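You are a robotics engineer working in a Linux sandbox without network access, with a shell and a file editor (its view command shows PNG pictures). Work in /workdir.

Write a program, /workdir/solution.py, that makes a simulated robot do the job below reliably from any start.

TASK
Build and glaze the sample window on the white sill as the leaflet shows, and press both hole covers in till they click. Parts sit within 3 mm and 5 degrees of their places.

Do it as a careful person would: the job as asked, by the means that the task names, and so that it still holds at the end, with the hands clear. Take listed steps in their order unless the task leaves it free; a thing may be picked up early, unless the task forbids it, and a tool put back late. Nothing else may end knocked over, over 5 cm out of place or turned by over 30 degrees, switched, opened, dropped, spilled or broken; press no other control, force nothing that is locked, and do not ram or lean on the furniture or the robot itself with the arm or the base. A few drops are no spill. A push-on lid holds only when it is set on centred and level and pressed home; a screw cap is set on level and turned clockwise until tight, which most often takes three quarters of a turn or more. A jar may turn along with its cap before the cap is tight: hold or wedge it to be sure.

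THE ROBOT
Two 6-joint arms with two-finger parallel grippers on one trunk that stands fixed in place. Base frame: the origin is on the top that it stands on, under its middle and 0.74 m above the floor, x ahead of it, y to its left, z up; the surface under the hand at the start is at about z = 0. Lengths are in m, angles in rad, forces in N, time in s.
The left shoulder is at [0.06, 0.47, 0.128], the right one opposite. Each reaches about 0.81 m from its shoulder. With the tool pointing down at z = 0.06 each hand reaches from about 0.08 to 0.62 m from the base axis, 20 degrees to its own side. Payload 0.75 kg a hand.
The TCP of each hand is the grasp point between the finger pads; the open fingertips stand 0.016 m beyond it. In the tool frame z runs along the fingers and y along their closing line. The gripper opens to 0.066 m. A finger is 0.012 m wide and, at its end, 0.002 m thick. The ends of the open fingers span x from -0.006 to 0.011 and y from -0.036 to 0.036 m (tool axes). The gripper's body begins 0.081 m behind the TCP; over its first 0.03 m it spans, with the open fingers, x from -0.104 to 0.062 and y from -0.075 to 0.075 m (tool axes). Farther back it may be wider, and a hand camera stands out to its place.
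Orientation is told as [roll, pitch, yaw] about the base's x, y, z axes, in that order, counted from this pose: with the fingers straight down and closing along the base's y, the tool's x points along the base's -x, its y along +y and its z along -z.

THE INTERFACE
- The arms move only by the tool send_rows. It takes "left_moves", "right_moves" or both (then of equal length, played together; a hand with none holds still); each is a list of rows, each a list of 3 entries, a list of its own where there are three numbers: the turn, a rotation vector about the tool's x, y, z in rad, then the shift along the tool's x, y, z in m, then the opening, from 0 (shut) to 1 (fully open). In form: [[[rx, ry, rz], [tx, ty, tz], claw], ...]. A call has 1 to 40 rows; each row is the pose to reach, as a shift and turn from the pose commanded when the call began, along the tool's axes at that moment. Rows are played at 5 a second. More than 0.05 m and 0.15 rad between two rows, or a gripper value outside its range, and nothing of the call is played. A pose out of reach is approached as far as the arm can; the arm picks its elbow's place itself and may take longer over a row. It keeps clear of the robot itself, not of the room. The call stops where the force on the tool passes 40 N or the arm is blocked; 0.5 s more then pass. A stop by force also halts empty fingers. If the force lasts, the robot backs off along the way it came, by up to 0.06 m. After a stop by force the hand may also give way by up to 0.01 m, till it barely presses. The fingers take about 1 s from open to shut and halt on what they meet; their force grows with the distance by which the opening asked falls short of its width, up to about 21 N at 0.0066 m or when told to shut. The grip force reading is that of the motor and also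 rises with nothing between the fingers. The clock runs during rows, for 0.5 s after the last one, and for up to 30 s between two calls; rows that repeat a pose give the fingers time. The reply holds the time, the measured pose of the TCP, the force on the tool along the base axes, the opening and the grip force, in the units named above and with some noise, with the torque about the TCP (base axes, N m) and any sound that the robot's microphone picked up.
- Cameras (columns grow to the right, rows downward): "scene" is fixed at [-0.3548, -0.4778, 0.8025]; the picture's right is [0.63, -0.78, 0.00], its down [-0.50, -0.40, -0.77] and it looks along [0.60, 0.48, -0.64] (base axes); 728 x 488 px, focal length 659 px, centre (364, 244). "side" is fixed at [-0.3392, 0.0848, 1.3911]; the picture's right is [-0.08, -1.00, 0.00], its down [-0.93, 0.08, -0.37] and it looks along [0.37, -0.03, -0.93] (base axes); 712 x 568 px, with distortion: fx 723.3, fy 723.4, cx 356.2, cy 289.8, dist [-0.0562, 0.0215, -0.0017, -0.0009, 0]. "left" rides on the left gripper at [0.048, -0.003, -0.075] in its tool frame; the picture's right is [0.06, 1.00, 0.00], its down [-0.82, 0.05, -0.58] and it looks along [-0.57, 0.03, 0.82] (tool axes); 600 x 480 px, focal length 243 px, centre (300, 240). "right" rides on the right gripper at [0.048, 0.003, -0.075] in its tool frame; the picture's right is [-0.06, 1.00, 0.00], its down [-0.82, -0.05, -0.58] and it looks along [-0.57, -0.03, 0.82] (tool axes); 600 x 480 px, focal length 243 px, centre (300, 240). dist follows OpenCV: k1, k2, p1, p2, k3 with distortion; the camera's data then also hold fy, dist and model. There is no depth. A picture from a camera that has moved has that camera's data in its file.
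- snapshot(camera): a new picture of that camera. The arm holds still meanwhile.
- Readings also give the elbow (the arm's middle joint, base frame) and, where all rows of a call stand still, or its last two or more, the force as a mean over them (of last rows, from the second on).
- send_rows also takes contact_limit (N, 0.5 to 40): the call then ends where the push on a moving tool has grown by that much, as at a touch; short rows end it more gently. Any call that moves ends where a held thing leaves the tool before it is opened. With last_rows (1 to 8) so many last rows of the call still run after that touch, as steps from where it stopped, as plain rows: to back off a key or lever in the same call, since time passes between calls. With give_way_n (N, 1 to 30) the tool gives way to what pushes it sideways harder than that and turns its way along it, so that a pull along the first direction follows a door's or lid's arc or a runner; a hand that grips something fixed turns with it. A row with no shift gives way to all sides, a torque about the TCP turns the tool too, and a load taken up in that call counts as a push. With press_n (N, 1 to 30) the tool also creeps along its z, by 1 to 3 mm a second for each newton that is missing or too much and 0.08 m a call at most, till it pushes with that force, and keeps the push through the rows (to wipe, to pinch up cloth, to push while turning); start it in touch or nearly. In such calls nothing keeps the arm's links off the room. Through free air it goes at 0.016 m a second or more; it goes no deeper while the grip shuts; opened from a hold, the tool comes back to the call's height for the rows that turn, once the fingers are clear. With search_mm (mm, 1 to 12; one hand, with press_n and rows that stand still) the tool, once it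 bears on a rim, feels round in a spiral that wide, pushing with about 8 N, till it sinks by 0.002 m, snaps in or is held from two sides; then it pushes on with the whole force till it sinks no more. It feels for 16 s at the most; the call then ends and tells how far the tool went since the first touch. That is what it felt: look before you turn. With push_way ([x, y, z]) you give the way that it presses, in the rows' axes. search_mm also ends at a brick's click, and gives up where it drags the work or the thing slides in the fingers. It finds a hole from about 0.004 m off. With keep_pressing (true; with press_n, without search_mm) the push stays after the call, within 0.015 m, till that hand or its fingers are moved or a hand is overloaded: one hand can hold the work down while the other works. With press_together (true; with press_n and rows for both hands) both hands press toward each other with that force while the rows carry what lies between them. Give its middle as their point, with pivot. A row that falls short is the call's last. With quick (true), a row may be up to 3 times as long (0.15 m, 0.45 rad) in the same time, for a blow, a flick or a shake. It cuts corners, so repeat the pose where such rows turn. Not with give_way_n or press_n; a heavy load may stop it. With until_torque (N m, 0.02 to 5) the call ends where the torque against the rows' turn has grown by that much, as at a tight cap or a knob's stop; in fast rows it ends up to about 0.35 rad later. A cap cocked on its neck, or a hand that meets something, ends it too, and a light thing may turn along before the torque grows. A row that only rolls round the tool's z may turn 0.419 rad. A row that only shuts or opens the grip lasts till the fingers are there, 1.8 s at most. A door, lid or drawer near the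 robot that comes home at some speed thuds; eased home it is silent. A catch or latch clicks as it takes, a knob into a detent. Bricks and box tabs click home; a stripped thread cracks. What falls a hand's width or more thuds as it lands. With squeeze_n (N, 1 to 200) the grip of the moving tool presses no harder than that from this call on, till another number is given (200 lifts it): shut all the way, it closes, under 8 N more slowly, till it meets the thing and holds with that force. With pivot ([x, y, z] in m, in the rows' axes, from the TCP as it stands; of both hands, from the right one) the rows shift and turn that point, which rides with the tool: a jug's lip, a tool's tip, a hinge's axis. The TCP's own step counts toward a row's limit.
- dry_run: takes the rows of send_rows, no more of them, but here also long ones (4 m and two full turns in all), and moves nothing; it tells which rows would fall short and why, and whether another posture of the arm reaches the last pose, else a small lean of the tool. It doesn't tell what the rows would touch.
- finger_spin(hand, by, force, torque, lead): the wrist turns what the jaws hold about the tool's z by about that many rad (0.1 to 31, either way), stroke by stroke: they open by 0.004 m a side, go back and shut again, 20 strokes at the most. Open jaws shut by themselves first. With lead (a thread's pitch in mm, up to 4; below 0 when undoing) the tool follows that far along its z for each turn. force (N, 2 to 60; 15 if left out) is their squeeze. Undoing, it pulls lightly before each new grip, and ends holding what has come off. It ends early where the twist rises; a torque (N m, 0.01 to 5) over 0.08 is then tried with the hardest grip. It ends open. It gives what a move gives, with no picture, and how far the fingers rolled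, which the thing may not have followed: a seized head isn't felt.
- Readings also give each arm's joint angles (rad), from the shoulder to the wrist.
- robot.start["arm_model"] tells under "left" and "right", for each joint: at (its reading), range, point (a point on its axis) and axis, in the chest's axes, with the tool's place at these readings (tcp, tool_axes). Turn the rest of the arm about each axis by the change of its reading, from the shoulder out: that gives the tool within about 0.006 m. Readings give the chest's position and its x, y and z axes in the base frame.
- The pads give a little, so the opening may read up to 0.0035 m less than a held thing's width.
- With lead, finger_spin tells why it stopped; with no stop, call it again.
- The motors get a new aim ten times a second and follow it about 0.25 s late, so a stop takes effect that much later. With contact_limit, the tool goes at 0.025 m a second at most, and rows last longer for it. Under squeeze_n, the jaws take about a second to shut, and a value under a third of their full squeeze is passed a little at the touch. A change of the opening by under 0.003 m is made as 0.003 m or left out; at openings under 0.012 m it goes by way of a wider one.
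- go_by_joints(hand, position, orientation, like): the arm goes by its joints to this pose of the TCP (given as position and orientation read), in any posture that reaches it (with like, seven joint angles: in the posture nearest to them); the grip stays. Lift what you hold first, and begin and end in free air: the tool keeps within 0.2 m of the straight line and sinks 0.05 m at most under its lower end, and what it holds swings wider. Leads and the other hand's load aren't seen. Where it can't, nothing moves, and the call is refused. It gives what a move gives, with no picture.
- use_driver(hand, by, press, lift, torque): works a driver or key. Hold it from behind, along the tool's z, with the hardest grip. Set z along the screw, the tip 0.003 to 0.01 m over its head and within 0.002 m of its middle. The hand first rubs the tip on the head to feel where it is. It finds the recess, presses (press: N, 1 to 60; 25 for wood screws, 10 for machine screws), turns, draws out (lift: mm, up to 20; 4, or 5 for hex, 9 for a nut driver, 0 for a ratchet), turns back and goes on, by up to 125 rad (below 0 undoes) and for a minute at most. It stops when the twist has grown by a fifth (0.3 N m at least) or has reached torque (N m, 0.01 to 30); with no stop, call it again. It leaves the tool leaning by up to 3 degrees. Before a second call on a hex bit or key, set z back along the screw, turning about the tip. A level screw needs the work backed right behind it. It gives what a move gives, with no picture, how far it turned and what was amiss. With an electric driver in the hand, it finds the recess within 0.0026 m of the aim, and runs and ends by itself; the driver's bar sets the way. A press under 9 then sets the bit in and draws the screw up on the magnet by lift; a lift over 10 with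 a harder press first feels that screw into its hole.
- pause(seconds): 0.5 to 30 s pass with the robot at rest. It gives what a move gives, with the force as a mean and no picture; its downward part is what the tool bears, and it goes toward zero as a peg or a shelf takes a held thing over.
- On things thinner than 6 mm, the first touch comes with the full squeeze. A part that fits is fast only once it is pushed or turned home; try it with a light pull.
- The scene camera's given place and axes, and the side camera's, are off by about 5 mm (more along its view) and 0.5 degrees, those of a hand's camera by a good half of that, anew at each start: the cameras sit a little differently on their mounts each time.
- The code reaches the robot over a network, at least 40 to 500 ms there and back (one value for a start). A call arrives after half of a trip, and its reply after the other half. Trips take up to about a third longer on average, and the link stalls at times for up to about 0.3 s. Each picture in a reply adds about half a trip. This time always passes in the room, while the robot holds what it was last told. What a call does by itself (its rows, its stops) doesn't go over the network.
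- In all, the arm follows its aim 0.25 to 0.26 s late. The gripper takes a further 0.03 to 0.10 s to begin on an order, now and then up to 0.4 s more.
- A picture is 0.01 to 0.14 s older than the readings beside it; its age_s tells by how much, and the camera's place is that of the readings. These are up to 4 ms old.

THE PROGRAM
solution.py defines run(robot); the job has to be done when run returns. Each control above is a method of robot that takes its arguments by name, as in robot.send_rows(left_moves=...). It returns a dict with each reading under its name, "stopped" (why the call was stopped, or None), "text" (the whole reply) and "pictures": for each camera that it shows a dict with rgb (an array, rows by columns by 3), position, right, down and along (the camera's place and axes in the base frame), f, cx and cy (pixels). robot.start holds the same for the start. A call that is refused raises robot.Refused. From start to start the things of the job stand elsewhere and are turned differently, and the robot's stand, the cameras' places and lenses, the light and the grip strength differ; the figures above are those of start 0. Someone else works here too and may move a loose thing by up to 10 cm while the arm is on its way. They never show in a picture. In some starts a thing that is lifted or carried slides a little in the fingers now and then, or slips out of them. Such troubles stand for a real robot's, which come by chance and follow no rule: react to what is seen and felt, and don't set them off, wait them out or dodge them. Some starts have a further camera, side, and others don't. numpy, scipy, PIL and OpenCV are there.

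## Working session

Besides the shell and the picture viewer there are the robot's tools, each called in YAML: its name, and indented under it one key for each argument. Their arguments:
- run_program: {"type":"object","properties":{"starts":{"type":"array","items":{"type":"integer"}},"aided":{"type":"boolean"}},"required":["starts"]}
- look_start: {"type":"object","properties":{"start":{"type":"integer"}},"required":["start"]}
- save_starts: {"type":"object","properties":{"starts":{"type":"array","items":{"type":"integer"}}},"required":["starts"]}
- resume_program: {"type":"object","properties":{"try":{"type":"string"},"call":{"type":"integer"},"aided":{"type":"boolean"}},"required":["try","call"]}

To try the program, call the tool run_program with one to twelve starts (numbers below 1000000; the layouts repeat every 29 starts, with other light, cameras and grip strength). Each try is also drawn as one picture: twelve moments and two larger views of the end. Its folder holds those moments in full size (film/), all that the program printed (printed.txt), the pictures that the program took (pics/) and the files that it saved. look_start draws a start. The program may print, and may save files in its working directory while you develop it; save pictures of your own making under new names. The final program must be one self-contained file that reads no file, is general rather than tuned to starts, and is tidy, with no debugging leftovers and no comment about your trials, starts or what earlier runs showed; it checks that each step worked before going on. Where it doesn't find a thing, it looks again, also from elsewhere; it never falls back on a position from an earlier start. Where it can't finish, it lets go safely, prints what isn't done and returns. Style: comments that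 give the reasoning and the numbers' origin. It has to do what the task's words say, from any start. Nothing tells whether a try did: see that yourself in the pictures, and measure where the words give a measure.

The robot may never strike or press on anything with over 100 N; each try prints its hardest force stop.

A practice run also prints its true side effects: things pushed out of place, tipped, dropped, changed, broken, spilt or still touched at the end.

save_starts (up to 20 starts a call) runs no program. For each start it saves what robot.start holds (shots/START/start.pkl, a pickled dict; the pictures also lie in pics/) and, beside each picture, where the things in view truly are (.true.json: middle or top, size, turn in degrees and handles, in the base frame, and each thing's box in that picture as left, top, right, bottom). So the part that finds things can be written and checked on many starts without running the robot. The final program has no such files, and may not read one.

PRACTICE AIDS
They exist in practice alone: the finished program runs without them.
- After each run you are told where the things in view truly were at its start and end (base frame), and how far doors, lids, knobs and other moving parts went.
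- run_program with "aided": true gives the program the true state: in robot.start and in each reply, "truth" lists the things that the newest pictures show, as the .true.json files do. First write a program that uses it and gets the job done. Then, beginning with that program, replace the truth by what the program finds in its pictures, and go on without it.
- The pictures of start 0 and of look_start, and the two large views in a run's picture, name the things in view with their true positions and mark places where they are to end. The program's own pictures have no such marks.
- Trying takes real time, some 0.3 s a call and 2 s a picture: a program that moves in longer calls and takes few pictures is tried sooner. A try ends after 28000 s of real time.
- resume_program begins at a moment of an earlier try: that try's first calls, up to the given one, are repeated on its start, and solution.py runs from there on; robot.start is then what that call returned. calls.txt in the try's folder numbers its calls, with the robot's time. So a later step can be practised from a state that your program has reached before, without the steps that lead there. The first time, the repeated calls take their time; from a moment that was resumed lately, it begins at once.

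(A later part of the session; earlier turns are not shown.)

```bash
cd /workdir && cat src/90_hands.py
```

```text
# ---------------------------------------------------------------------------
# Taking, carrying and seating parts
# ---------------------------------------------------------------------------

def offset(pose, goal):
    """By how much pose misses goal: the shift of its origin and the turn, in the base's axes."""
    return np.r_[pose[:3, 3] - goal[:3, 3], to_twist(pose @ inverse(goal))[3:]]


def between_pads(in_hand, grasp):
    """The part's pose in the tool once the pads have centred it and turned it square to them."""
    twist = to_twist(shift(*-PAD) @ in_hand @ grasp @ shift(*PAD)) * [1, 0, 1, 0, 1, 0]
    return shift(*PAD) @ from_twist(twist) @ shift(*-PAD) @ inverse(grasp)


def leaning(end, along, height, tilt):
    """A pane's pose over its seat, with the lower corner at that end (1 or -1) moved along
    toward its groove and up by height, and the other corner raised by tilt."""
    corner = shift(end * PANE_HALF * MM)
    return corner @ shift(end * along, 0, height) @ turn(1, end * tilt) @ inverse(corner)


class Insertion:
    """Lowers a held part into its place, looking again at each stage: the arm's errors change
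    with its posture, and the part may slide in the fingers at any time."""

    def __init__(self, hands, arm, seat, place):
        self.hands, self.arm, self.seat, self.place = hands, arm, seat, place
        self.thing, self.entry = arm.holding, place.entry
        self.rim = apply(seat, [0, 0, self.entry])
        self.aim = seat     # the seat as this arm has to aim for it
        # If the arm reaches that high, even a part that has slid all the way arrives over the rim.
        heights = self.entry + np.array([arm.longest_slide() + 0.008, 0.03, 0.02, 0.013])
        self.hover = max(heights[in_range(arm.solve(self.tool(shift(z=heights))))], default=heights[-1])
        hands.room.travel(arm, arm.solve(self.tool(shift(z=self.hover))))
        poses = [shift(z=self.hover / 2), np.eye(4)] + (self.hook()[:1] if self.thing.shape in PANES else [])
        self.watched = place.watched and hands.room.watch(arm, self.rim, seat, self.tool(np.array(poses)))
        self.look()

    def tool(self, pose):
        """The tool's pose that has the part at this pose over its seat."""
        return self.aim @ pose @ inverse(self.thing.in_hand)

    def miss(self):
        return offset(self.arm.pose() @ self.thing.in_hand, self.aim)

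    def look(self, guided=False):
        headroom = max(self.miss()[2], 0) + 3 * MM
        self.aim = inverse(self.hands.see_held(self.arm, self.rim, self.watched, headroom, guided)) @ self.seat

    def is_in(self, height, guided=False):
        """Whether no corner is further than height from where it belongs: a part that has
        caught on a rim swings between the pads, and its other side sinks on."""
        self.look(guided)
        corners, miss = self.thing.shape.corners, self.miss()
        proud = apply(self.arm.pose() @ self.thing.in_hand, corners) - apply(self.aim, corners)
        return proud[:, 2].max() < height and norm(miss[:2]) < 5 * MM and norm(miss[3:5]) < 6 * DEG

    def hook(self):
        """A pane has 1.8 mm of play along its length and no chamfer to guide it. So one corner goes
        in first, 4 mm short of its groove's bottom, and moves up to that before the other follows.
        It leans the way that keeps the joints further from their stops."""
        def ease(poses):
            joints = self.arm.solve(self.tool(np.array(poses)))
            return np.nan_to_num(np.minimum(joints - JOINT_LOW, JOINT_HIGH - joints), nan=-1).min()

        steps = ((-2.3, 5, 6), (-2.3, -8, 6), (1.5, -8, 6), (1.5, -13, 0))
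        return max(([leaning(end, along * MM, self.entry + up * MM, tilt * DEG) for along, up, tilt in steps]
                    for end in (-1, 1)), key=ease)

    def attempt(self, aside):
        """Tells whether the part went all the way down, aimed that far aside."""
        arm, room, entry = self.arm, self.hands.room, self.entry

        def move(pose, **options):
            self.hands.move(arm, shift(*aside) @ self.tool(pose), **options)

        # A part that has slid may ask the fingers into the window, or the elbow to go straight.
        intrusion = room.intrusion(self.seat @ inverse(self.thing.in_hand), arm.gap)
        elbow = arm.solve(self.tool(shift(z=entry + 0.013)))[2]
        if intrusion > 3.5 * MM or not elbow > JOINT_LOW[2] - 0.05:
            raise Trouble(f'the {self.place.name} has shifted too far in the fingers')
        move(shift(z=entry + 0.013))
        self.look()
        depth = min(entry, 0.008)       # well past the chamfers, which are 2 to 5 mm high
        if self.thing.shape in PANES:
            for n, pose in enumerate(self.hook()):
                move(pose, pace=0.004, free=n == 0)
        else:
            move(shift(z=entry + 0.003))
            stopped = arm.stir(shift(*aside) @ self.tool(shift(z=entry - depth - 0.5 * MM)), 0.8 * MM)
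            if stopped:
                raise Trouble(stopped)
        if not self.is_in(entry - 0.45 * depth):
            return False
        guided = entry > 0.02
        if guided:
            move(shift(z=0.016), pace=0.008, free=False)
            self.look(guided)
        move(shift(z=-0.002), pace=0.005, free=False)
        if self.is_in(2 * MM, guided):
            return True
        # Pushed with 10 N and this near, it is past every rim; a clear pane's height shows no better.
        move(shift(z=-0.005), pace=0.005, free=False)
        return self.is_in(min(9 * MM, 0.55 * entry), guided)

    def draw_back(self):
        rise = min(self.entry + 0.02, self.hover) - self.miss()[2]
        self.hands.move(self.arm, shift(z=rise) @ self.arm.pose())
        self.look()


class Hands:
    def __init__(self, room, jig, places):
        self.room, self.jig, self.places = room, jig, places

    def move(self, arm, goal, **options):
        stopped = arm.glide(goal, **options)
        if stopped:
            raise Trouble(stopped)

    def see_loose(self, view, thing, slack):
        """Correct a resting part's pose from a close picture."""
        sights, blockers = [(view, view.pose)], self.opaque(thing)
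        reaches = (12, 8, 6, 4, 3, 2) if slack > 3 * MM else (6, 4, 3, 2)
        steps = np.array([[0, 0], [1, 0], [-1, 0], [0, 1], [0, -1]]) * slack
        fit = best_fit((resting_fit(thing.shape, shift(*step) @ thing.pose, sights, slack, reaches, blockers)
                        for step in steps), 0.65)
        if fit.merit < 0.45:
            thing.lose()
            raise Trouble(f'the {thing.shape.name} is not where it was')
        thing.pose, thing.clearness = fit.pose, fit.merit

    def was_mistaken(self, view, thing):
        """From afar a part's quarter turns look much alike, and so do a stile and the mullion.
        Tells whether this close picture has put such a mistake right."""
        shape, pose, sights, blockers = thing.shape, thing.pose, [(view, view.pose)], self.opaque(thing)
        if shape in (*PANES, RAIL):
            return False
        # Only a part that was once lost may have tumbled.
        turns = CUBE_TURNS if thing.last_seen is not None else turn(2, np.arange(4) * np.pi / 2)
        floor = (pose - grounded(shape, pose))[2, 3]
        starts = [shift(z=floor) @ grounded(shape, start)
                  for start in pose @ shift(*shape.middle) @ turns @ shift(*-shape.middle)]
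        rivals = [other for other in self.room.things if shape is STILE and other.shape is MULLION]
        fits = ((who, resting_fit(who.shape, start, sights, 4 * MM, (9, 6, 4, 3, 2), blockers))
                for who in [thing] + rivals if not who.fixed for start in starts)
        # The mullion's shape earns at most 0.8 of a stile's on a stile, and on the mullion no less
        # than that one even where the second groove hardly shows against something white.
        (who, fit), worth = best_of(fits, lambda pair: pair[1].worth * (1 if pair[0] is thing else 1.15))
        # Fits of one pose differ by 2 in 100 and a sample or two; the likest wrong one, a stile
        # on its head, loses 7 in 100.
        if worth < 1.04 * resting_fit(shape, pose, sights, 2 * MM, (3, 2), blockers).worth + 2:
            return False
        thing.pose, who.pose = who.pose, fit.pose
        return True

    def see_window(self, view, near):
        """The correction that brings this picture's arm into line with the sill, near that point."""
        room = self.room
        built = joined([(JIG, np.eye(4))] + [(p.shape, p.pose) for p in self.places if p.thing])
        blockers = [(a.holding.shape, a.pose() @ a.holding.in_hand) for a in room.arms if a.holding]
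        blockers += self.opaque(*[thing for thing in room.things if thing.fixed])
        fit = fit_edges(built, self.jig.pose, [(view, view.pose)], shift(*near),
                        [3 * MM, 3 * MM, 2 * MM, 0.01, 0.01, 0.01], (8, 6, 4, 3, 2), blockers)
        return self.jig.pose @ inverse(fit.pose) if fit.merit > 0.4 else np.eye(4)

    def sights(self, arm, near, watched):
        """New pictures with their cameras' poses, brought into line with the sill near that point.
        A watching hand sees what the working one can't: how far a long part, which that one's
        camera sees end on, sticks out each way."""
        views = [arm.look()] + [self.room.other(arm).look() for _ in range(watched)]
        for view in views:
            view.blockers = [self.room.hand(self.room.other(view.arm))]
        return [(view, view.pose if near is None else self.see_window(view, near) @ view.pose) for view in views]

    def opaque(self, *but):
        return [(shape, pose) for shape, pose in self.room.blockers(*but) if shape not in PANES]

    def see_held(self, arm, near=None, watched=False, headroom=1.0, guided=False):
        """Correct the pose of a part in the hand, where it may have slid down by up to headroom,
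        been pushed up or, unless it is guided, swung between the pads. Tells the correction for
        the arm near that point of the window."""
        thing, sights = arm.holding, self.sights(arm, near, watched)
        tool, blockers = sights[0][1] @ inverse(arm.mount), self.opaque(thing)
        pads = tool @ shift(*PAD)
        pads = pads @ turn(1, np.arctan2(-pads[2, 0], -pads[2, 2]))     # z as nearly down as the pads allow
        square = inverse(pads) @ tool @ between_pads(thing.in_hand, thing.grasp)
        # One camera's depth is 2 mm unsure, and must not pass for a slide to the side.
        sigma = np.array([(2 if watched else 0.7) * MM, 0.5 * MM, 2 * MM, 0.007, 0.04, 0.01])

        def fits(slides, swings):
            for slide, swing in itertools.product(slides, swings):
                start = pads @ shift(z=slide * MM) @ turn(1, swing * DEG) @ square
                yield fit_edges(thing.shape, start, sights, pads, sigma, (10, 7, 5, 3, 2), blockers)

        def change(fit):
            """In units of what the edges can't tell from no change: 1.5 mm and 2 degrees."""
            moved = to_twist(inverse(pads) @ fit.pose @ inverse(square))
            return max(norm(moved[:3]) / (1.5 * MM), abs(moved[4]) / (2 * DEG)), moved[2]

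        def merit(fit):
            """A slide is rare, so it has to fit clearly better; and the pads must still be on the part."""
            size, down = change(fit)
            if down > headroom or box_distance(apply(inverse(fit.pose), pads[None, :3, 3]), thing.shape.bulk) > 9 * MM:
                return 0
            return fit.merit - 0.1 * ramp(size, 1, 3)

        # The camera rides with the part. So if its edges show where they did, and about as
        # clearly, it hasn't moved; a wider search could only mistake the background for it.
        fit = fit_edges(thing.shape, pads @ square, sights, pads, sigma * [1, 1, 0.5, 1, 0.4, 1], (4, 3, 2), blockers)
        if fit.merit < max(0.8 * thing.clearness, 0.45) or change(fit)[0] > 1:
            fit, score = best_of(itertools.chain([fit], fits((*range(0, 41, 5), -5, -10), [0])), merit,
                                 max(0.95 * thing.clearness, 0.75))
            if score < 0.75 * thing.clearness and not guided:
                fit, score = best_of([fit, *fits((0, 7, 14, 22, 30, -7, -15), (-6, 6, -13, 13, -22, 22))], merit)
            if score < 0.38:
                raise Trouble(f'the {thing.shape.name} does not show in the hand as it should')
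        thing.clearness = (thing.clearness + fit.merit) / 2
        thing.in_hand = inverse(tool) @ fit.pose
        return sights[0][1] @ inverse(sights[0][0].pose)

    def take(self, carry):
        """Tells whether the part was taken; it isn't if it stands otherwise than the plan supposed."""
        room, arm, thing = self.room, carry.arm, carry.thing
        thing.pose = carry.start
        room.park(room.other(arm))
        arm.opening = carry.width + SPARE
        room.travel(arm, arm.solve(thing.pose @ carry.grasp @ shift(z=-BACK_OFF)))
        view = arm.look()
        self.see_loose(view, thing, 6 * MM)
        if self.was_mistaken(view, thing):
            return False
        if thing.shape is COVER and abs(thing.pose[2, 2]) > 0.9:    # round, so its turn means nothing
            thing.pose = shift(*(thing.pose - carry.start)[:3, 3]) @ carry.start
        moved = offset(thing.pose, carry.start)
        if norm(moved[:3]) > 8 * MM or norm(moved[3:]) > 8 * DEG:
            return False
        try:
            self.close_on(carry)
        except Trouble:
            arm.grip(carry.width + SPARE)
            arm.glide(arm.pose() @ shift(z=-BACK_OFF))
            raise
        arm.holding, thing.grasp = thing, carry.grasp
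        thing.in_hand = between_pads(inverse(arm.pose()) @ thing.pose, carry.grasp)
        self.move(arm, shift(z=carry.rise) @ arm.pose())
        return True

    def close_on(self, carry):
        arm, thing, tool = carry.arm, carry.thing, carry.thing.pose @ carry.grasp
        for back in (0.024, 0.01, 0, 0, 0, 0):
            self.move(arm, tool @ shift(z=-back))
            # A stretched arm may overshoot, and a block leaves the fingertips only 1.5 mm over the sill.
            if back == 0 and (np.abs(offset(arm.pose(), tool)[:3]) < np.array([2.5, 2.5, 1.8]) * MM).all():
                break
        self.see_loose(arm.look(), thing, 2 * MM)
        arm.grip(0)
        # The pads give by up to 3.5 mm.
        if not -3.7 * MM < arm.gap - carry.width < 1.5 * MM:
            thing.lose()
            raise Trouble(f'the fingers did not close on the {thing.shape.name}')

    def shove(self, thing):
        """For a part that no grasp suits. It is looked for afresh in any case, since it may
        also lie otherwise than it seemed to."""
        room, plan = self.room, thing.shape not in PANES and plan_shove(self.room, thing)
        try:
            if not plan:
                raise Trouble('no hand can bring it to its place')
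            arm, tools = plan
            thing.failed.append((arm, tools[0]))    # if another shove is needed, this one was no good
            room.park(room.other(arm))
            arm.grip(0)
            room.travel(arm, arm.solve(tools[0]))
            for tool in tools:
                self.move(arm, tool, pace=0.006)
            thing.pose = shift(*(tools[-1] - tools[0])[:3, 3]) @ thing.pose
        finally:
            thing.lose()

    def let_go(self, arm, spare):
        thing = arm.holding
        thing.pose = arm.pose() @ thing.in_hand
        arm.grip(arm.gap + MM + spare)
        arm.holding = thing.in_hand = None
        self.move(arm, arm.pose() @ shift(z=-BACK_OFF), pace=0.008)

    def set_down(self, arm, pose):
        thing, heights = arm.holding, np.array([0.035, 0.018, 0.008, -0.001])
        tools = shift(z=heights) @ pose @ inverse(thing.in_hand)
        self.room.travel(arm, arm.solve(tools[0]))
        watched = thing.shape in PANES and self.room.watch(arm, apply(pose, thing.shape.middle), pose, tools)
        try:
            self.see_held(arm, watched=watched)
        except Trouble:
            # If it has slid, it meets the table early, which only pushes it back up.
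            thing.in_hand = inverse(thing.grasp)
        for height in heights[1:]:
            stopped = arm.glide(shift(z=height) @ pose @ inverse(thing.in_hand), pace=0.007, free=height > 0)
            if stopped and self.room.lowest(arm, arm.pose()) > 0.015:
                raise Trouble(stopped)
            if stopped:
                break
        self.let_go(arm, SPARE)
        thing.pose = grounded(thing.shape, pose)
        self.see_loose(arm.look(), thing, 4 * MM)

    def stand_up(self, arm):
        """Turn a leaning pane upright while its foot bears its weight. A foot that has caught in
        the mouth of a slot finds the way in under a light push, and the pane follows once let go."""
        thing = arm.holding
        upright = upright_on_foot(arm.pose() @ thing.in_hand)
        lean = to_twist(inverse(upright) @ arm.pose() @ thing.in_hand)
        for share, deeper in ((0.7, 1), (0.4, 2), (0.15, 3), (0, 4), (0, 8)):
            pose = shift(z=-deeper * MM) @ upright @ from_twist(share * lean)
            self.move(arm, pose @ inverse(thing.in_hand), pace=0.004, free=False)
        self.let_go(arm, SPARE)
        if (upright - thing.pose)[2, 3] > 5 * MM:
            thing.lose()        # it is looked for in the slots first
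        else:
            thing.pose = upright

    def seat(self, arm, seat, place):
        thing, insertion = arm.holding, Insertion(self, arm, seat, place)
        # The pads centre the part along their closing line. Across that the picture may be off by
        # more than the chamfers take up (2 mm), so further tries aim to either side.
        along, heard = arm.pose()[:3, 1] * [1, 1, 0], self.room.link.clicks
        for across, on in ((0, 0), (0, 0), (1.5, 0), (-1.5, 0), (0, 1.3), (0, -1.3), (3, 0), (-3, 0)):
            is_in = insertion.attempt((across * np.cross(along, Z) + on * along) * MM)
            if is_in or (thing.shape is COVER and self.room.link.clicks > heard):
                self.let_go(arm, place.spare)
                return self.check_seated(arm, thing, seat, place, insertion.watched)
            insertion.draw_back()
        raise Trouble(f'the {place.name} does not go in')

    def check_seated(self, arm, thing, seat, place, watched):
        sights = self.sights(arm, apply(seat, [0, 0, place.entry]), watched)
        frame = shift(*apply(seat, thing.shape.middle))
        fits = (fit_edges(thing.shape, shift(z=up * MM) @ seat, sights, frame,
                          [1.2 * MM, 1.2 * MM, 2 * MM, 0.01, 0.01, 0.01], (8, 6, 4, 3, 2), self.opaque(thing))
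                for up in (0, 4, 8))
        # It was felt to be down, so a higher pose has to fit clearly better.
        fit = best_of(fits, lambda some: some.merit - 0.08 * ramp(offset(some.pose, seat)[2], 2 * MM, 4 * MM), 0.7)[0]
        miss = offset(fit.pose, seat)
        if fit.merit < 0.4:
            thing.lose()
            raise Trouble(f'the {place.name} does not show in its place')
        thing.pose = fit.pose
        # What is down in its seat can't be far aside, so 2 mm of that are granted to the camera.
        if miss[2] > 2.7 * MM or norm(miss[:2]) > 4.5 * MM or norm(miss[3:5]) > 4 * DEG:
            raise Trouble(f'the {place.name} does not sit right')
        thing.pose = seat

    def press(self, arm, place, heard):
        """Push a cover home with the shut fingertips, a little harder each time, till there have
        been more clicks than heard. The soft arm presses with about 2 N for each millimetre
        that it is aimed too deep. A slanting hand presses with less and drags the rail aside, so
        it is first brought as near upright as its reach allows."""
        room, top = self.room, apply(self.jig.pose @ place.pose, [0, 0, COVER_TOP * MM])
        for attempt in range(3):
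            if room.link.clicks > heard:
                return
            if attempt or arm.pose()[2, 2] > -np.cos(15 * DEG):
                arm = min(room.arms, key=lambda some: norm(some.shoulder - top))
                room.park(room.other(arm))
                if not room.look_at(arm, top, 0.16 + 0.02 * attempt, but=room.things):
                    continue
            arm.grip(0)
            aim = apply(inverse(self.see_window(arm.look(), top)), top)
            tool = shift(*(aim - apply(arm.pose(), TIPS))) @ arm.pose()
            for height in (0.018, 0.007):
                self.move(arm, shift(z=height) @ tool)
            for depth in np.arange(0.002, 0.033, 0.003):
                if arm.glide(shift(z=-depth) @ tool, pace=0.005, free=False) or room.link.clicks > heard:
                    break
            self.move(arm, shift(z=0.035) @ tool)
        if room.link.clicks == heard:
            raise Trouble('it does not click')

    def fit_cover(self, arm, seat, place):
        """Once a cover has clicked it is home, whatever goes wrong after that. It must not be
        pulled at again, since the rail would come up with it."""
        link, thing, heard = self.room.link, arm.holding, self.room.link.clicks
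        try:
            self.seat(arm, seat, place)
            self.press(arm, place, heard)
        except Trouble:
            if link.clicks == heard:
                raise
            if arm.holding:
                self.let_go(arm, place.spare)
        thing.pose = seat

    def recover(self, arm):
        """After a step went wrong: end with the hand empty."""
        thing = arm.holding
        if thing and arm.gap < 3 * MM:
            thing.pose = arm.pose() @ thing.in_hand
            thing.lose()
            arm.holding = thing.in_hand = None
        elif thing:
            pose = resting_place(self.room, arm)
            if pose is None:
                raise Hopeless(f'there is no room to set the {thing.shape.name} down')
            self.set_down(arm, pose)
```

```bash
cd /workdir && cat cb.py; echo ------; cat cb2.py; echo ------; cat rp.py; echo -----; cat y1.py; echo ----; cat sm.sh sp.sh; ls runs | tail -40
```

```text
import sys,dev,numpy as np,glob
import full
from full import *
np.set_printoptions(precision=1,suppress=True,linewidth=200)
S=np.array([1e3]*3+[1/DEG]*3)
def check(d,verbose=False):
    L=dev.readlog(d); start=dict(L[0][2])
    if not start.get('pictures') or 'arm_model' not in start or len(start['pictures'])<2: return
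    robot=dev.Still(start); link=Link(robot); arms={s:Arm(link,s) for s in('left','right')}; out={s:[] for s in arms}; ages={s:[] for s in arms}
    for n,(nm,k,r) in enumerate(L[1:],1):
        if 'left_position' in r: link.readings=r
        if nm=='snapshot' and k['camera'] in arms:
            a=arms[k['camera']]; p=r['pictures'][k['camera']]
            e=(forward(a.shoulder,a.joints_for_camera(given_pose(p)))-a.pose())[:3,3]*1e3; out[a.side].append(e)
            if verbose and n%9==0: print(n,a.side,e,a.pose()[:3,3]*1e3,'left_position' in r)
    print(d[-13:],' | '.join('%s bias %s err %s sd %s'%(s[0],arms[s].camera_bias[:3,3]*1e3,np.median(out[s],0),np.std(out[s],0)) for s in arms if out[s]))
if __name__=='__main__':
    check('/workdir/runs/053_start2087',True)
    for d in sorted(glob.glob('/workdir/runs/05[03]*/log.pkl')+glob.glob('/workdir/runs/04[0-7]*/log.pkl')): check(d[:-8])
------
import sys,dev,numpy as np,glob
import full
from full import *
np.set_printoptions(precision=2,suppress=True,linewidth=220)
S=np.array([1e3]*3+[1/DEG]*3)
def check(d,side,verbose=False):
    L=dev.readlog(d); start=dict(L[0][2])
    robot=dev.Still(start); link=Link(robot); a=Arm(link,side)
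    R=[a.read_pose()]; C=[given_pose(start['pictures'][side])]; N=[0]
    for n,(nm,k,r) in enumerate(L[1:],1):
        if 'left_position' in r: link.readings=r
        if nm=='snapshot' and k['camera']==side: R.append(a.read_pose()); C.append(given_pose(r['pictures'][side])); N.append(n)
    R=np.array(R); C=np.array(C); seen=C@inverse(MOUNTS[side])
    tw=to_twist(inverse(R)@seen)*S; db=(R-seen)[:,:3,3]*1e3
    A=np.concatenate([np.tile(np.eye(3),(len(R),1,1)),R[:,:3,:3]],2).reshape(-1,6); x=np.linalg.lstsq(A,db.ravel(),rcond=None)[0]
    print(d[-13:],side[0],'base',x[:3],'tool',x[3:],'res',(db.ravel()-A@x).reshape(-1,3).std(0),'rot',tw[:,3:].mean(0),tw[:,3:].std(0),'first',db[0],'chest',np.array(start['chest position'])*1e3)
    if verbose:
        for i in range(0,12): print('  ',N[i],'base',db[i],'tool',tw[i])
for d,s in (('053_start2087','left'),('050_start146','left')): check('/workdir/runs/'+d,s,True)
for d in ('053_start2087','050_start146','053_start2082','050_start145','050_start147','050_start148','050_start149','042_start125'):
    for s in('left','right'): check('/workdir/runs/'+d,s)
------
# replay a run from a saved state, and keep the routing problems that found no way
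import sys,os,glob,pickle,dev,numpy as np
dev.build()
import full
from full import *
def go(run,n,stop=None):
    d='/workdir/runs/'+run
    robot=dev.Replay(d,n=n,stop=stop); job=dev.restore(d+'/s%03d.pkl'%n,robot,full) if n else Job(robot)
    return robot,job
def states(run): return sorted(int(f[-7:-4]) for f in glob.glob('/workdir/runs/'+run+'/s[0-9][0-9][0-9].pkl'))
if __name__=='__main__':
    os.makedirs('/tmp/rt',exist_ok=True)
    old=Room.travel
    def travel(s,arm,goal):
        if s.route(arm,goal) is None:
            dev.save((s,arm,goal),'/tmp/rt/%s_%d.pkl'%(run,robot.n),full); print('saved',run,robot.n); raise dev.End('')
        return old(s,arm,goal)
    Room.travel=travel
    for a in sys.argv[1:]:
        run,at=a.split(':'); n=max(s for s in states(run) if s<=int(at))
        robot,job=go(run,n)
        try: job.run()
        except dev.End as e: print(e)
-----
import spy,dev,full,sys,os,json
FROM=json.load(open('/workdir/from.json'))
def run(robot):
    if FROM:
        robot=dev.Logged(robot,n=int(FROM[-7:-4]),limit=2500,seconds=2400); job=dev.restore(FROM,robot,full); full.Survey.run=lambda s:None
    else:
        robot=dev.Logged(robot,limit=1500,seconds=2400); job=full.Job(robot)
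    spy.install(robot,job)
    try: job.run()
    finally: sys.stdout.flush()
----
#!/bin/bash
# summary of runs: troubles and the end
for d in /workdir/runs/$(printf %03d $1)_start*; do echo "== $(basename $d) $(grep -c PLAN $d/spy.txt) plans, $(grep PLAN $d/spy.txt | tail -1 | grep -o 't=[0-9]*')"; grep -E "TROUBLE|NO PLAN|MISTAKEN|RETRY|MISSING|stopped|thud|not seen|out of reach" $d/spy.txt | cut -c1-${2:-200} | head -${3:-8}; done
#!/bin/bash
# sp.sh RUN START FROM TO [width]
awk -v a=$3 -v b=$4 '{ if ($1+0>0) n=$1+0 } n>=a && n<=b' /workdir/runs/$(printf %03d $1)_start$2/spy.txt | sed -E 's/window ([0-9.]+)\/[0-9]+ /w\1/g; s/; the commanded.*//; s/ rot \[[^]]*\]//' | cut -c1-${5:-200}
046_start2072
046_start2073
046_start2074
046_start2075
046_start2076
046_start2077
046_start2078
046_start2079
046_start2080
046_start2095
046_start2124
047_start140
047_start141
047_start142
047_start143
047_start144
047_start2080
048_start142
049_start141
050_start145
050_start146
050_start147
050_start148
050_start149
050_start150
051_start145
052_start2081
052_start2082
052_start2083
052_start2084
052_start2085
052_start2086
052_start2087
052_start2088
052_start2089
052_start2090
052_start2091
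052_start2092
053_start2082
053_start2087
```

```bash
cd /workdir && cat src/60_calib.py src/95_job.py; grep -n "joints_for_camera\|camera_bias\|given_pose" src/*.py; sed -n 1,110p src/30_vision.py
```

```text
# ---------------------------------------------------------------------------
# Calibration: the clamped sill is the gauge for both arms
# ---------------------------------------------------------------------------

# How far the true joints may be off the read ones (rad): 2 to 6 degrees at the tool in all.
OFFSET_SIGMA = np.array([0.015, 0.012, 0.015, 0.035, 0.035, 0.05])
# What no calibration explains: the play of the joints, seen 0.12 m before the camera.
PLAY_SIGMA = np.array([0.3 * MM] * 3 + [0.002] * 3)


def flat_search(views, shape, xs, ys, yaws, spread):
    """The pose on the table that fits the colours best, and its mean score."""
    backs = [inverse(view.pose) for view in views]

    def score(tries):
        poses = flat_pose(*tries.T)
        return sum(colour_score(view, shape, back @ poses) for view, back in zip(views, backs)) / len(views)

    tries = np.stack(grid(xs, ys, yaws), 1)
    scores = np.concatenate([score(part) for part in np.array_split(tries, len(tries) // 2000 + 1)])
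    best, merit = climb(score, tries[scores.argmax()], spread, rounds=5, count=150)
    return flat_pose(*best), merit


def twist_carrier(pose):
    """Takes a twist about pose into the frame in which pose is given."""
    out = np.zeros((6, 6))
    out[:3, :3] = out[3:, 3:] = pose[:3, :3]
    out[:3, 3:] = np.cross(pose[:3, 3], pose[:3, :3].T).T
    return out


class Calibration:
    """Finds the sill's pose, each arm's joint offsets and each camera's mount together."""

    def __init__(self, arms, jig):
        self.arms, self.jig = arms, jig
        self.first_guess = jig.pose
        self.fingers = {}           # side: the mount as the fingers show it
        self.sightings = []         # arm, read joints, the sill's pose in the camera, weights

    def see_fingers(self, view):
        fit, side = fit_mount(view, MOUNTS[view.arm.side]), view.arm.side
        if side not in self.fingers or fit.support > self.fingers[side].support + 0.02:
            self.fingers[side] = fit
            view.arm.mount = fit.pose
            view.mask_fingers()

    def count(self, arm):
        return sum(sighting[0] is arm for sighting in self.sightings)

    def see_sill(self, view):
        """Add a picture of the sill; tells whether it could be used."""
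        arm, jig, camera = view.arm, self.jig.pose, view.pose
        if self.count(arm) < 3:
            # The arm may still be degrees off: bring the colours to fit first.
            keep = ~hidden(JIG.marks, apply(inverse(jig), camera[:3, 3]), JIG.solids)

            def cameras(tries):
                return (shift(*tries[:, 6:].T) @ forward(arm.shoulder, view.joints + arm.offsets + tries[:, :6])
                        @ arm.mount)

            best, _ = climb(lambda tries: colour_score(view, JIG, inverse(cameras(tries)) @ jig, keep),
                            np.zeros(9), np.r_[OFFSET_SIGMA, 0.01, 0.01, 0.002], rounds=12, count=400)
            camera = cameras(best[None])[0]
        fits = [fit_edges(JIG, jig, [(view, camera)], jig, [0.01] * 3 + [0.05] * 3, reaches)
                for reaches in ((12, 9, 7, 5, 3, 2, 2), (6, 5, 4, 3, 2, 2))]
        fit = max(fits, key=lambda f: f.found)
        if fit.support < 0.45 or fit.found < 100:
            return False
        carrier = twist_carrier(inverse(jig) @ camera @ shift(z=0.12))
        spread = 4 * np.linalg.inv(fit.information + np.eye(6)) + carrier @ np.diag(PLAY_SIGMA ** 2) @ carrier.T
        self.sightings.append((arm, view.joints, inverse(camera) @ fit.pose,
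                               np.linalg.inv(np.linalg.cholesky(spread))))
        self.solve()
        return True

    def misses(self, x):
        """The weighted misses of all sightings (a row each) and of what was known before."""
        jig = self.first_guess @ shift(*x[:3]) @ turn(2, x[3])
        before = [x[:4] / [0.02, 0.02, 0.0005, 0.05]]
        rows = []
        for arm, (offsets, twist) in zip(self.arms, x[4:].reshape(2, 2, 6)):
            fingers = self.fingers[arm.side]
            before += [offsets / OFFSET_SIGMA, twist @ np.linalg.cholesky(fingers.information)]
            own = [sighting[1:] for sighting in self.sightings if sighting[0] is arm]
            if own:
                joints, seen, weights = map(np.array, zip(*own))
                cameras = forward(arm.shoulder, joints + offsets) @ fingers.pose @ from_twist(twist)
                rows.append(np.einsum('nij,nj->ni', weights, to_twist(inverse(jig) @ cameras @ seen)))
        return np.vstack(rows), np.concatenate(before)

    def solve(self):
        x, trust = np.zeros(28), 1.0
        for step in range(6):
            def flat(at):
                rows, before = self.misses(at)
                return np.r_[(rows * trust).ravel(), before]

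            here = flat(x)
            jacobian = np.array([(flat(x + 1e-6 * e) - here) / 1e-6 for e in np.eye(len(x))]).T
            x = x - np.linalg.lstsq(jacobian, here, rcond=None)[0]
            if step:    # a sighting that is far off the rest was a false fit
                trust = 1 / np.sqrt(1 + (norm(self.misses(x)[0])[:, None] / 5) ** 4)
        self.jig.pose = self.first_guess @ shift(*x[:3]) @ turn(2, x[3])
        for arm, (offsets, twist) in zip(self.arms, x[4:].reshape(2, 2, 6)):
            arm.offsets, arm.mount = offsets, self.fingers[arm.side].pose @ from_twist(twist)


# ---------------------------------------------------------------------------
# The job
# ---------------------------------------------------------------------------

class Job:
    def __init__(self, robot):
        self.room = Room(robot)
        self.survey = Survey(self.room)
        self.places = window()
        self.hands = Hands(self.room, self.survey.jig, self.places)
        self.latest = None      # the part that was last taken

    def planner(self, part, place):
        return Planner(self.room, part, place, self.survey.jig.pose @ place.pose)

    def plan(self, place, own):
        """The next carry toward bringing one of the parts own to this place; None if there is none."""
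        room = self.room
        for part in own:
            carry = self.planner(part, place).choose()
            if carry:
                return carry
        # If it is only that other parts stand too close for the hand, set one aside.
        skin = apply(own[0].pose, place.shape.skin)
        gaps = {other: box_distance(apply(inverse(other.pose), skin), other.shape.bulk)
                for other in self.survey.parts if not other.fixed and other is not own[0]}
        near = [other for other in sorted(gaps, key=gaps.get) if gaps[other] < 0.08]
        everything, room.things = room.things, [thing for thing in room.things if thing not in near]
        helps = near and self.planner(own[0], place).choose()
        room.things = everything
        for other in near if helps else []:
            its_place = next(p for p in self.places if p.shape is other.shape and not p.thing)
            carry = self.planner(other, its_place).by_the_table(RESTS[other.shape][0])
            if carry:
                return carry
        return None

    def step(self, place):
        """One carry toward filling this place."""
        hands, room = self.hands, self.room
        for arm in room.arms:
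            hands.recover(arm)
        self.survey.find_missing()
        # Like parts are shared out from left to right, as their places are.
        own = sorted((part for part in self.survey.parts if part.shape is place.shape and not part.fixed),
                     key=lambda part: (part is not self.latest, -part.middle()[1]))
        leaning = is_leaning(own[0])
        carry = Righting(room, own[0]).choose() if leaning else self.plan(place, own)
        if not carry:
            return hands.shove(own[0])
        thing = self.latest = carry.thing
        try:
            if not hands.take(carry):
                return
        except Trouble:
            thing.failed.append((carry.arm, carry.start @ carry.grasp))
            raise
        thing.failed.clear()
        if leaning:
            return hands.stand_up(carry.arm)
        if not carry.place:
            return hands.set_down(carry.arm, carry.pose)
        (hands.fit_cover if place.shape is COVER else hands.seat)(carry.arm, carry.pose, place)
        thing.fixed, place.thing = True, thing

    def fill(self, place):
        for _ in range(12):
            if place.thing:
                return
            try:
                self.step(place)
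            except Trouble as trouble:
                print(f'{place.name}: {trouble}')
        if not place.thing:
            raise Hopeless(f'the {place.name} could not be seated')

    def finish(self):
        for arm in self.room.arms:
            try:
                self.hands.recover(arm)
                self.room.park(arm)
            except (Trouble, Hopeless) as trouble:
                print(f'The {arm.side} hand could not be put away: {trouble}')

    def run(self):
        try:
            self.survey.run()
            for place in self.places:
                self.fill(place)
        except Exception as trouble:    # whatever it is, the hands must still be put away
            print(f'Stopped: {trouble!r}')
        self.finish()
        undone = [place.name for place in self.places if not place.thing]
        print('Not done: ' + ', '.join(undone) if undone else 'The window is built and both covers have clicked.')


def run(robot):
    Job(robot).run()
src/30_vision.py:23:def given_pose(picture):
src/30_vision.py:41:        self.given = given_pose(picture)
src/30_vision.py:46:            self.joints, self.gap = arm.joints_for_camera(self.given), arm.gap
src/40_arm.py:44:        seen = given_pose(start['pictures'][side]) @ inverse(MOUNTS[side])
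src/40_arm.py:45:        self.camera_bias = shift(*(self.read_pose() - seen)[:3, 3])
src/40_arm.py:75:    def joints_for_camera(self, camera):
src/40_arm.py:76:        q = solve_joints(self.shoulder, self.camera_bias @ camera @ inverse(MOUNTS[self.side]))


# ---------------------------------------------------------------------------
# Pictures
# ---------------------------------------------------------------------------

# Corners of a finger's outline in the tool frame, y counted outward from the pad: the tip's
# near and far corner, a point up the inner edge and one up the outer edge.
FINGER_CORNERS = np.array([[8.21, 0.65, 16.62], [-1.17, -0.07, 14.73],
                           [-24.62, 6.47, -50.0], [16.47, 19.38, -25.0]]) * MM
TABLE_POINTS = np.stack(grid(np.arange(-0.05, 0.6, 0.015), np.arange(-0.5, 0.55, 0.015), [0]), 1)
TABLE_COLOUR = np.array([0.42, 0.17, 4.7])      # its log ratios and brightness without a cast


def finger_corners(gap, side):
    return (FINGER_CORNERS + [0, gap / 2, 0]) * [1, side, 1]


def ramp(value, zero, one):
    return np.clip((value - zero) / (one - zero), 0, 1)


def given_pose(picture):
    axes = np.array([picture['right'], picture['down'], picture['along']], float).T
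    pose = shift(*picture['position'])
    pose[:3, :3] = Rotation.from_matrix(axes).as_matrix()
    return pose


class View:
    """One picture, as a pinhole camera would have taken it."""

    def __init__(self, picture, arm=None):
        self.rgb = np.ascontiguousarray(picture['rgb'], np.uint8)
        self.focal = picture['f']
        self.centre = np.array([picture['cx'], picture['cy']]) - 0.5    # pixel i spans i .. i + 1
        if picture.get('dist') is not None:
            lens = np.array([[self.focal, 0, self.centre[0]], [0, self.focal, self.centre[1]], [0, 0, 1]])
            self.rgb = cv2.undistort(self.rgb, lens, np.asarray(picture['dist'], float))
        self.size = np.array(self.rgb.shape[1::-1])
        self.given = given_pose(picture)
        self.arm = arm
        self.blockers = []      # what blocks this picture alone, as (shape, pose)
        self.free = np.pad(np.ones(self.size[::-1] - 8, bool), 4)       # pixels that show the room
        if arm is not None:
            self.joints, self.gap = arm.joints_for_camera(self.given), arm.gap
            self.mask_fingers()

    @property
    def pose(self):
        """Where the camera was, by the arm's present calibration."""
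        if self.arm is None:
            return self.given
        return forward(self.arm.shoulder, self.joints + self.arm.offsets) @ self.arm.mount

    def project(self, points):
        """Pixels for points in the camera's frame."""
        return points[..., :2] / np.maximum(points[..., 2:], 1e-3) * self.focal + self.centre

    def pixels(self, points):
        """Rows, columns and whether the picture shows the room there."""
        uv = np.clip(self.project(points), 0, self.size - 1).round().astype(int)
        rows, columns = uv[..., 1], uv[..., 0]
        return rows, columns, self.free[rows, columns] & (points[..., 2] > 0.02)

    def mask_fingers(self):
        mask = np.pad(np.zeros(self.size[::-1] - 2, np.uint8), 1, constant_values=1)
        for side in (-1, 1):
            near, far, inner, outer = finger_corners(self.gap, side)
            outline = [outer + [0, side * 0.15, 0], outer, near, far, inner]
            uv = self.project(apply(inverse(self.arm.mount), outline))
            uv[-1] = uv[-2] + (uv[-1] - uv[-2]) * 2     # the inner edge runs on out of the picture
            cv2.fillPoly(mask, [np.vstack([uv, [uv[0, 0], uv[-1, 1]]]).round().astype(np.int32)], 1)
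        mask[-25:] = 1      # the gripper's body may show along the lower border
        self.free = cv2.dilate(mask, np.ones((7, 7), np.uint8)) == 0

    def tone(self):
        """Near-logarithmic brightness, so that edges count alike in light and shade."""
        return np.log(self.rgb.astype(np.float32) + 25) * 100

    def classes(self):
        """How well each pixel fits each colour class, 0 to 255.

        Colours are log ratios to the green table, which takes out the camera's cast: neutral
        grey then reads -0.40 (green over red) and -0.21 (green over blue), and the table
        scatters by a fifth of that."""
        light = np.log(cv2.GaussianBlur(self.rgb.astype(np.float32), (0, 0), 0.7) + 4)
        colour = np.stack([light[..., 1] - light[..., 0], light[..., 1] - light[..., 2], light[..., 1]], -1)
        rows, columns, seen = self.pixels(apply(inverse(self.pose), TABLE_POINTS))
        samples = colour[rows[seen], columns[seen]]
        samples = samples[(np.abs(samples - TABLE_COLOUR) < [0.22, 0.2, 1.0]).all(1)]
        table = np.median(samples, 0) if len(samples) > 25 else TABLE_COLOUR
        green, yellow, bright = np.moveaxis(colour - table.astype(np.float32), -1, 0)
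        greyness = -(0.40 * green + 0.21 * yellow) / 0.204
        tint = 0.886 * yellow - 0.465 * green       # across that line: toward red, or below 0 toward blue
        plain = ramp(greyness, 0.25, 0.45) * ramp(greyness, 1.6, 1.3) * ramp(np.abs(tint - 0.03), 0.2, 0.13)
        maps = [None] * 9
        maps[TABLE] = ramp(greyness, 0.4, 0.22) * ramp(np.abs(tint), 0.16, 0.1)
        maps[RED] = ramp(green, -0.9, -1.1)
        maps[WOOD] = ramp(green, -0.42, -0.52) * ramp(green, -1.1, -0.9) * ramp(yellow, -0.02, 0.08)
        maps[BLUE] = ramp(yellow, -0.3, -0.44) * ramp(green, -0.32, -0.17)
        maps[WHITE] = plain * ramp(bright, -0.3, 0.1)
        maps[GREY] = plain * ramp(bright, -1.3, -1.0)
        maps[BLACK] = plain * ramp(bright, 0.0, -0.3)
        maps[PLAIN], maps[NOT_TABLE] = plain, 1 - maps[TABLE]
        return (np.array(maps) * 255).astype(np.uint8)
```

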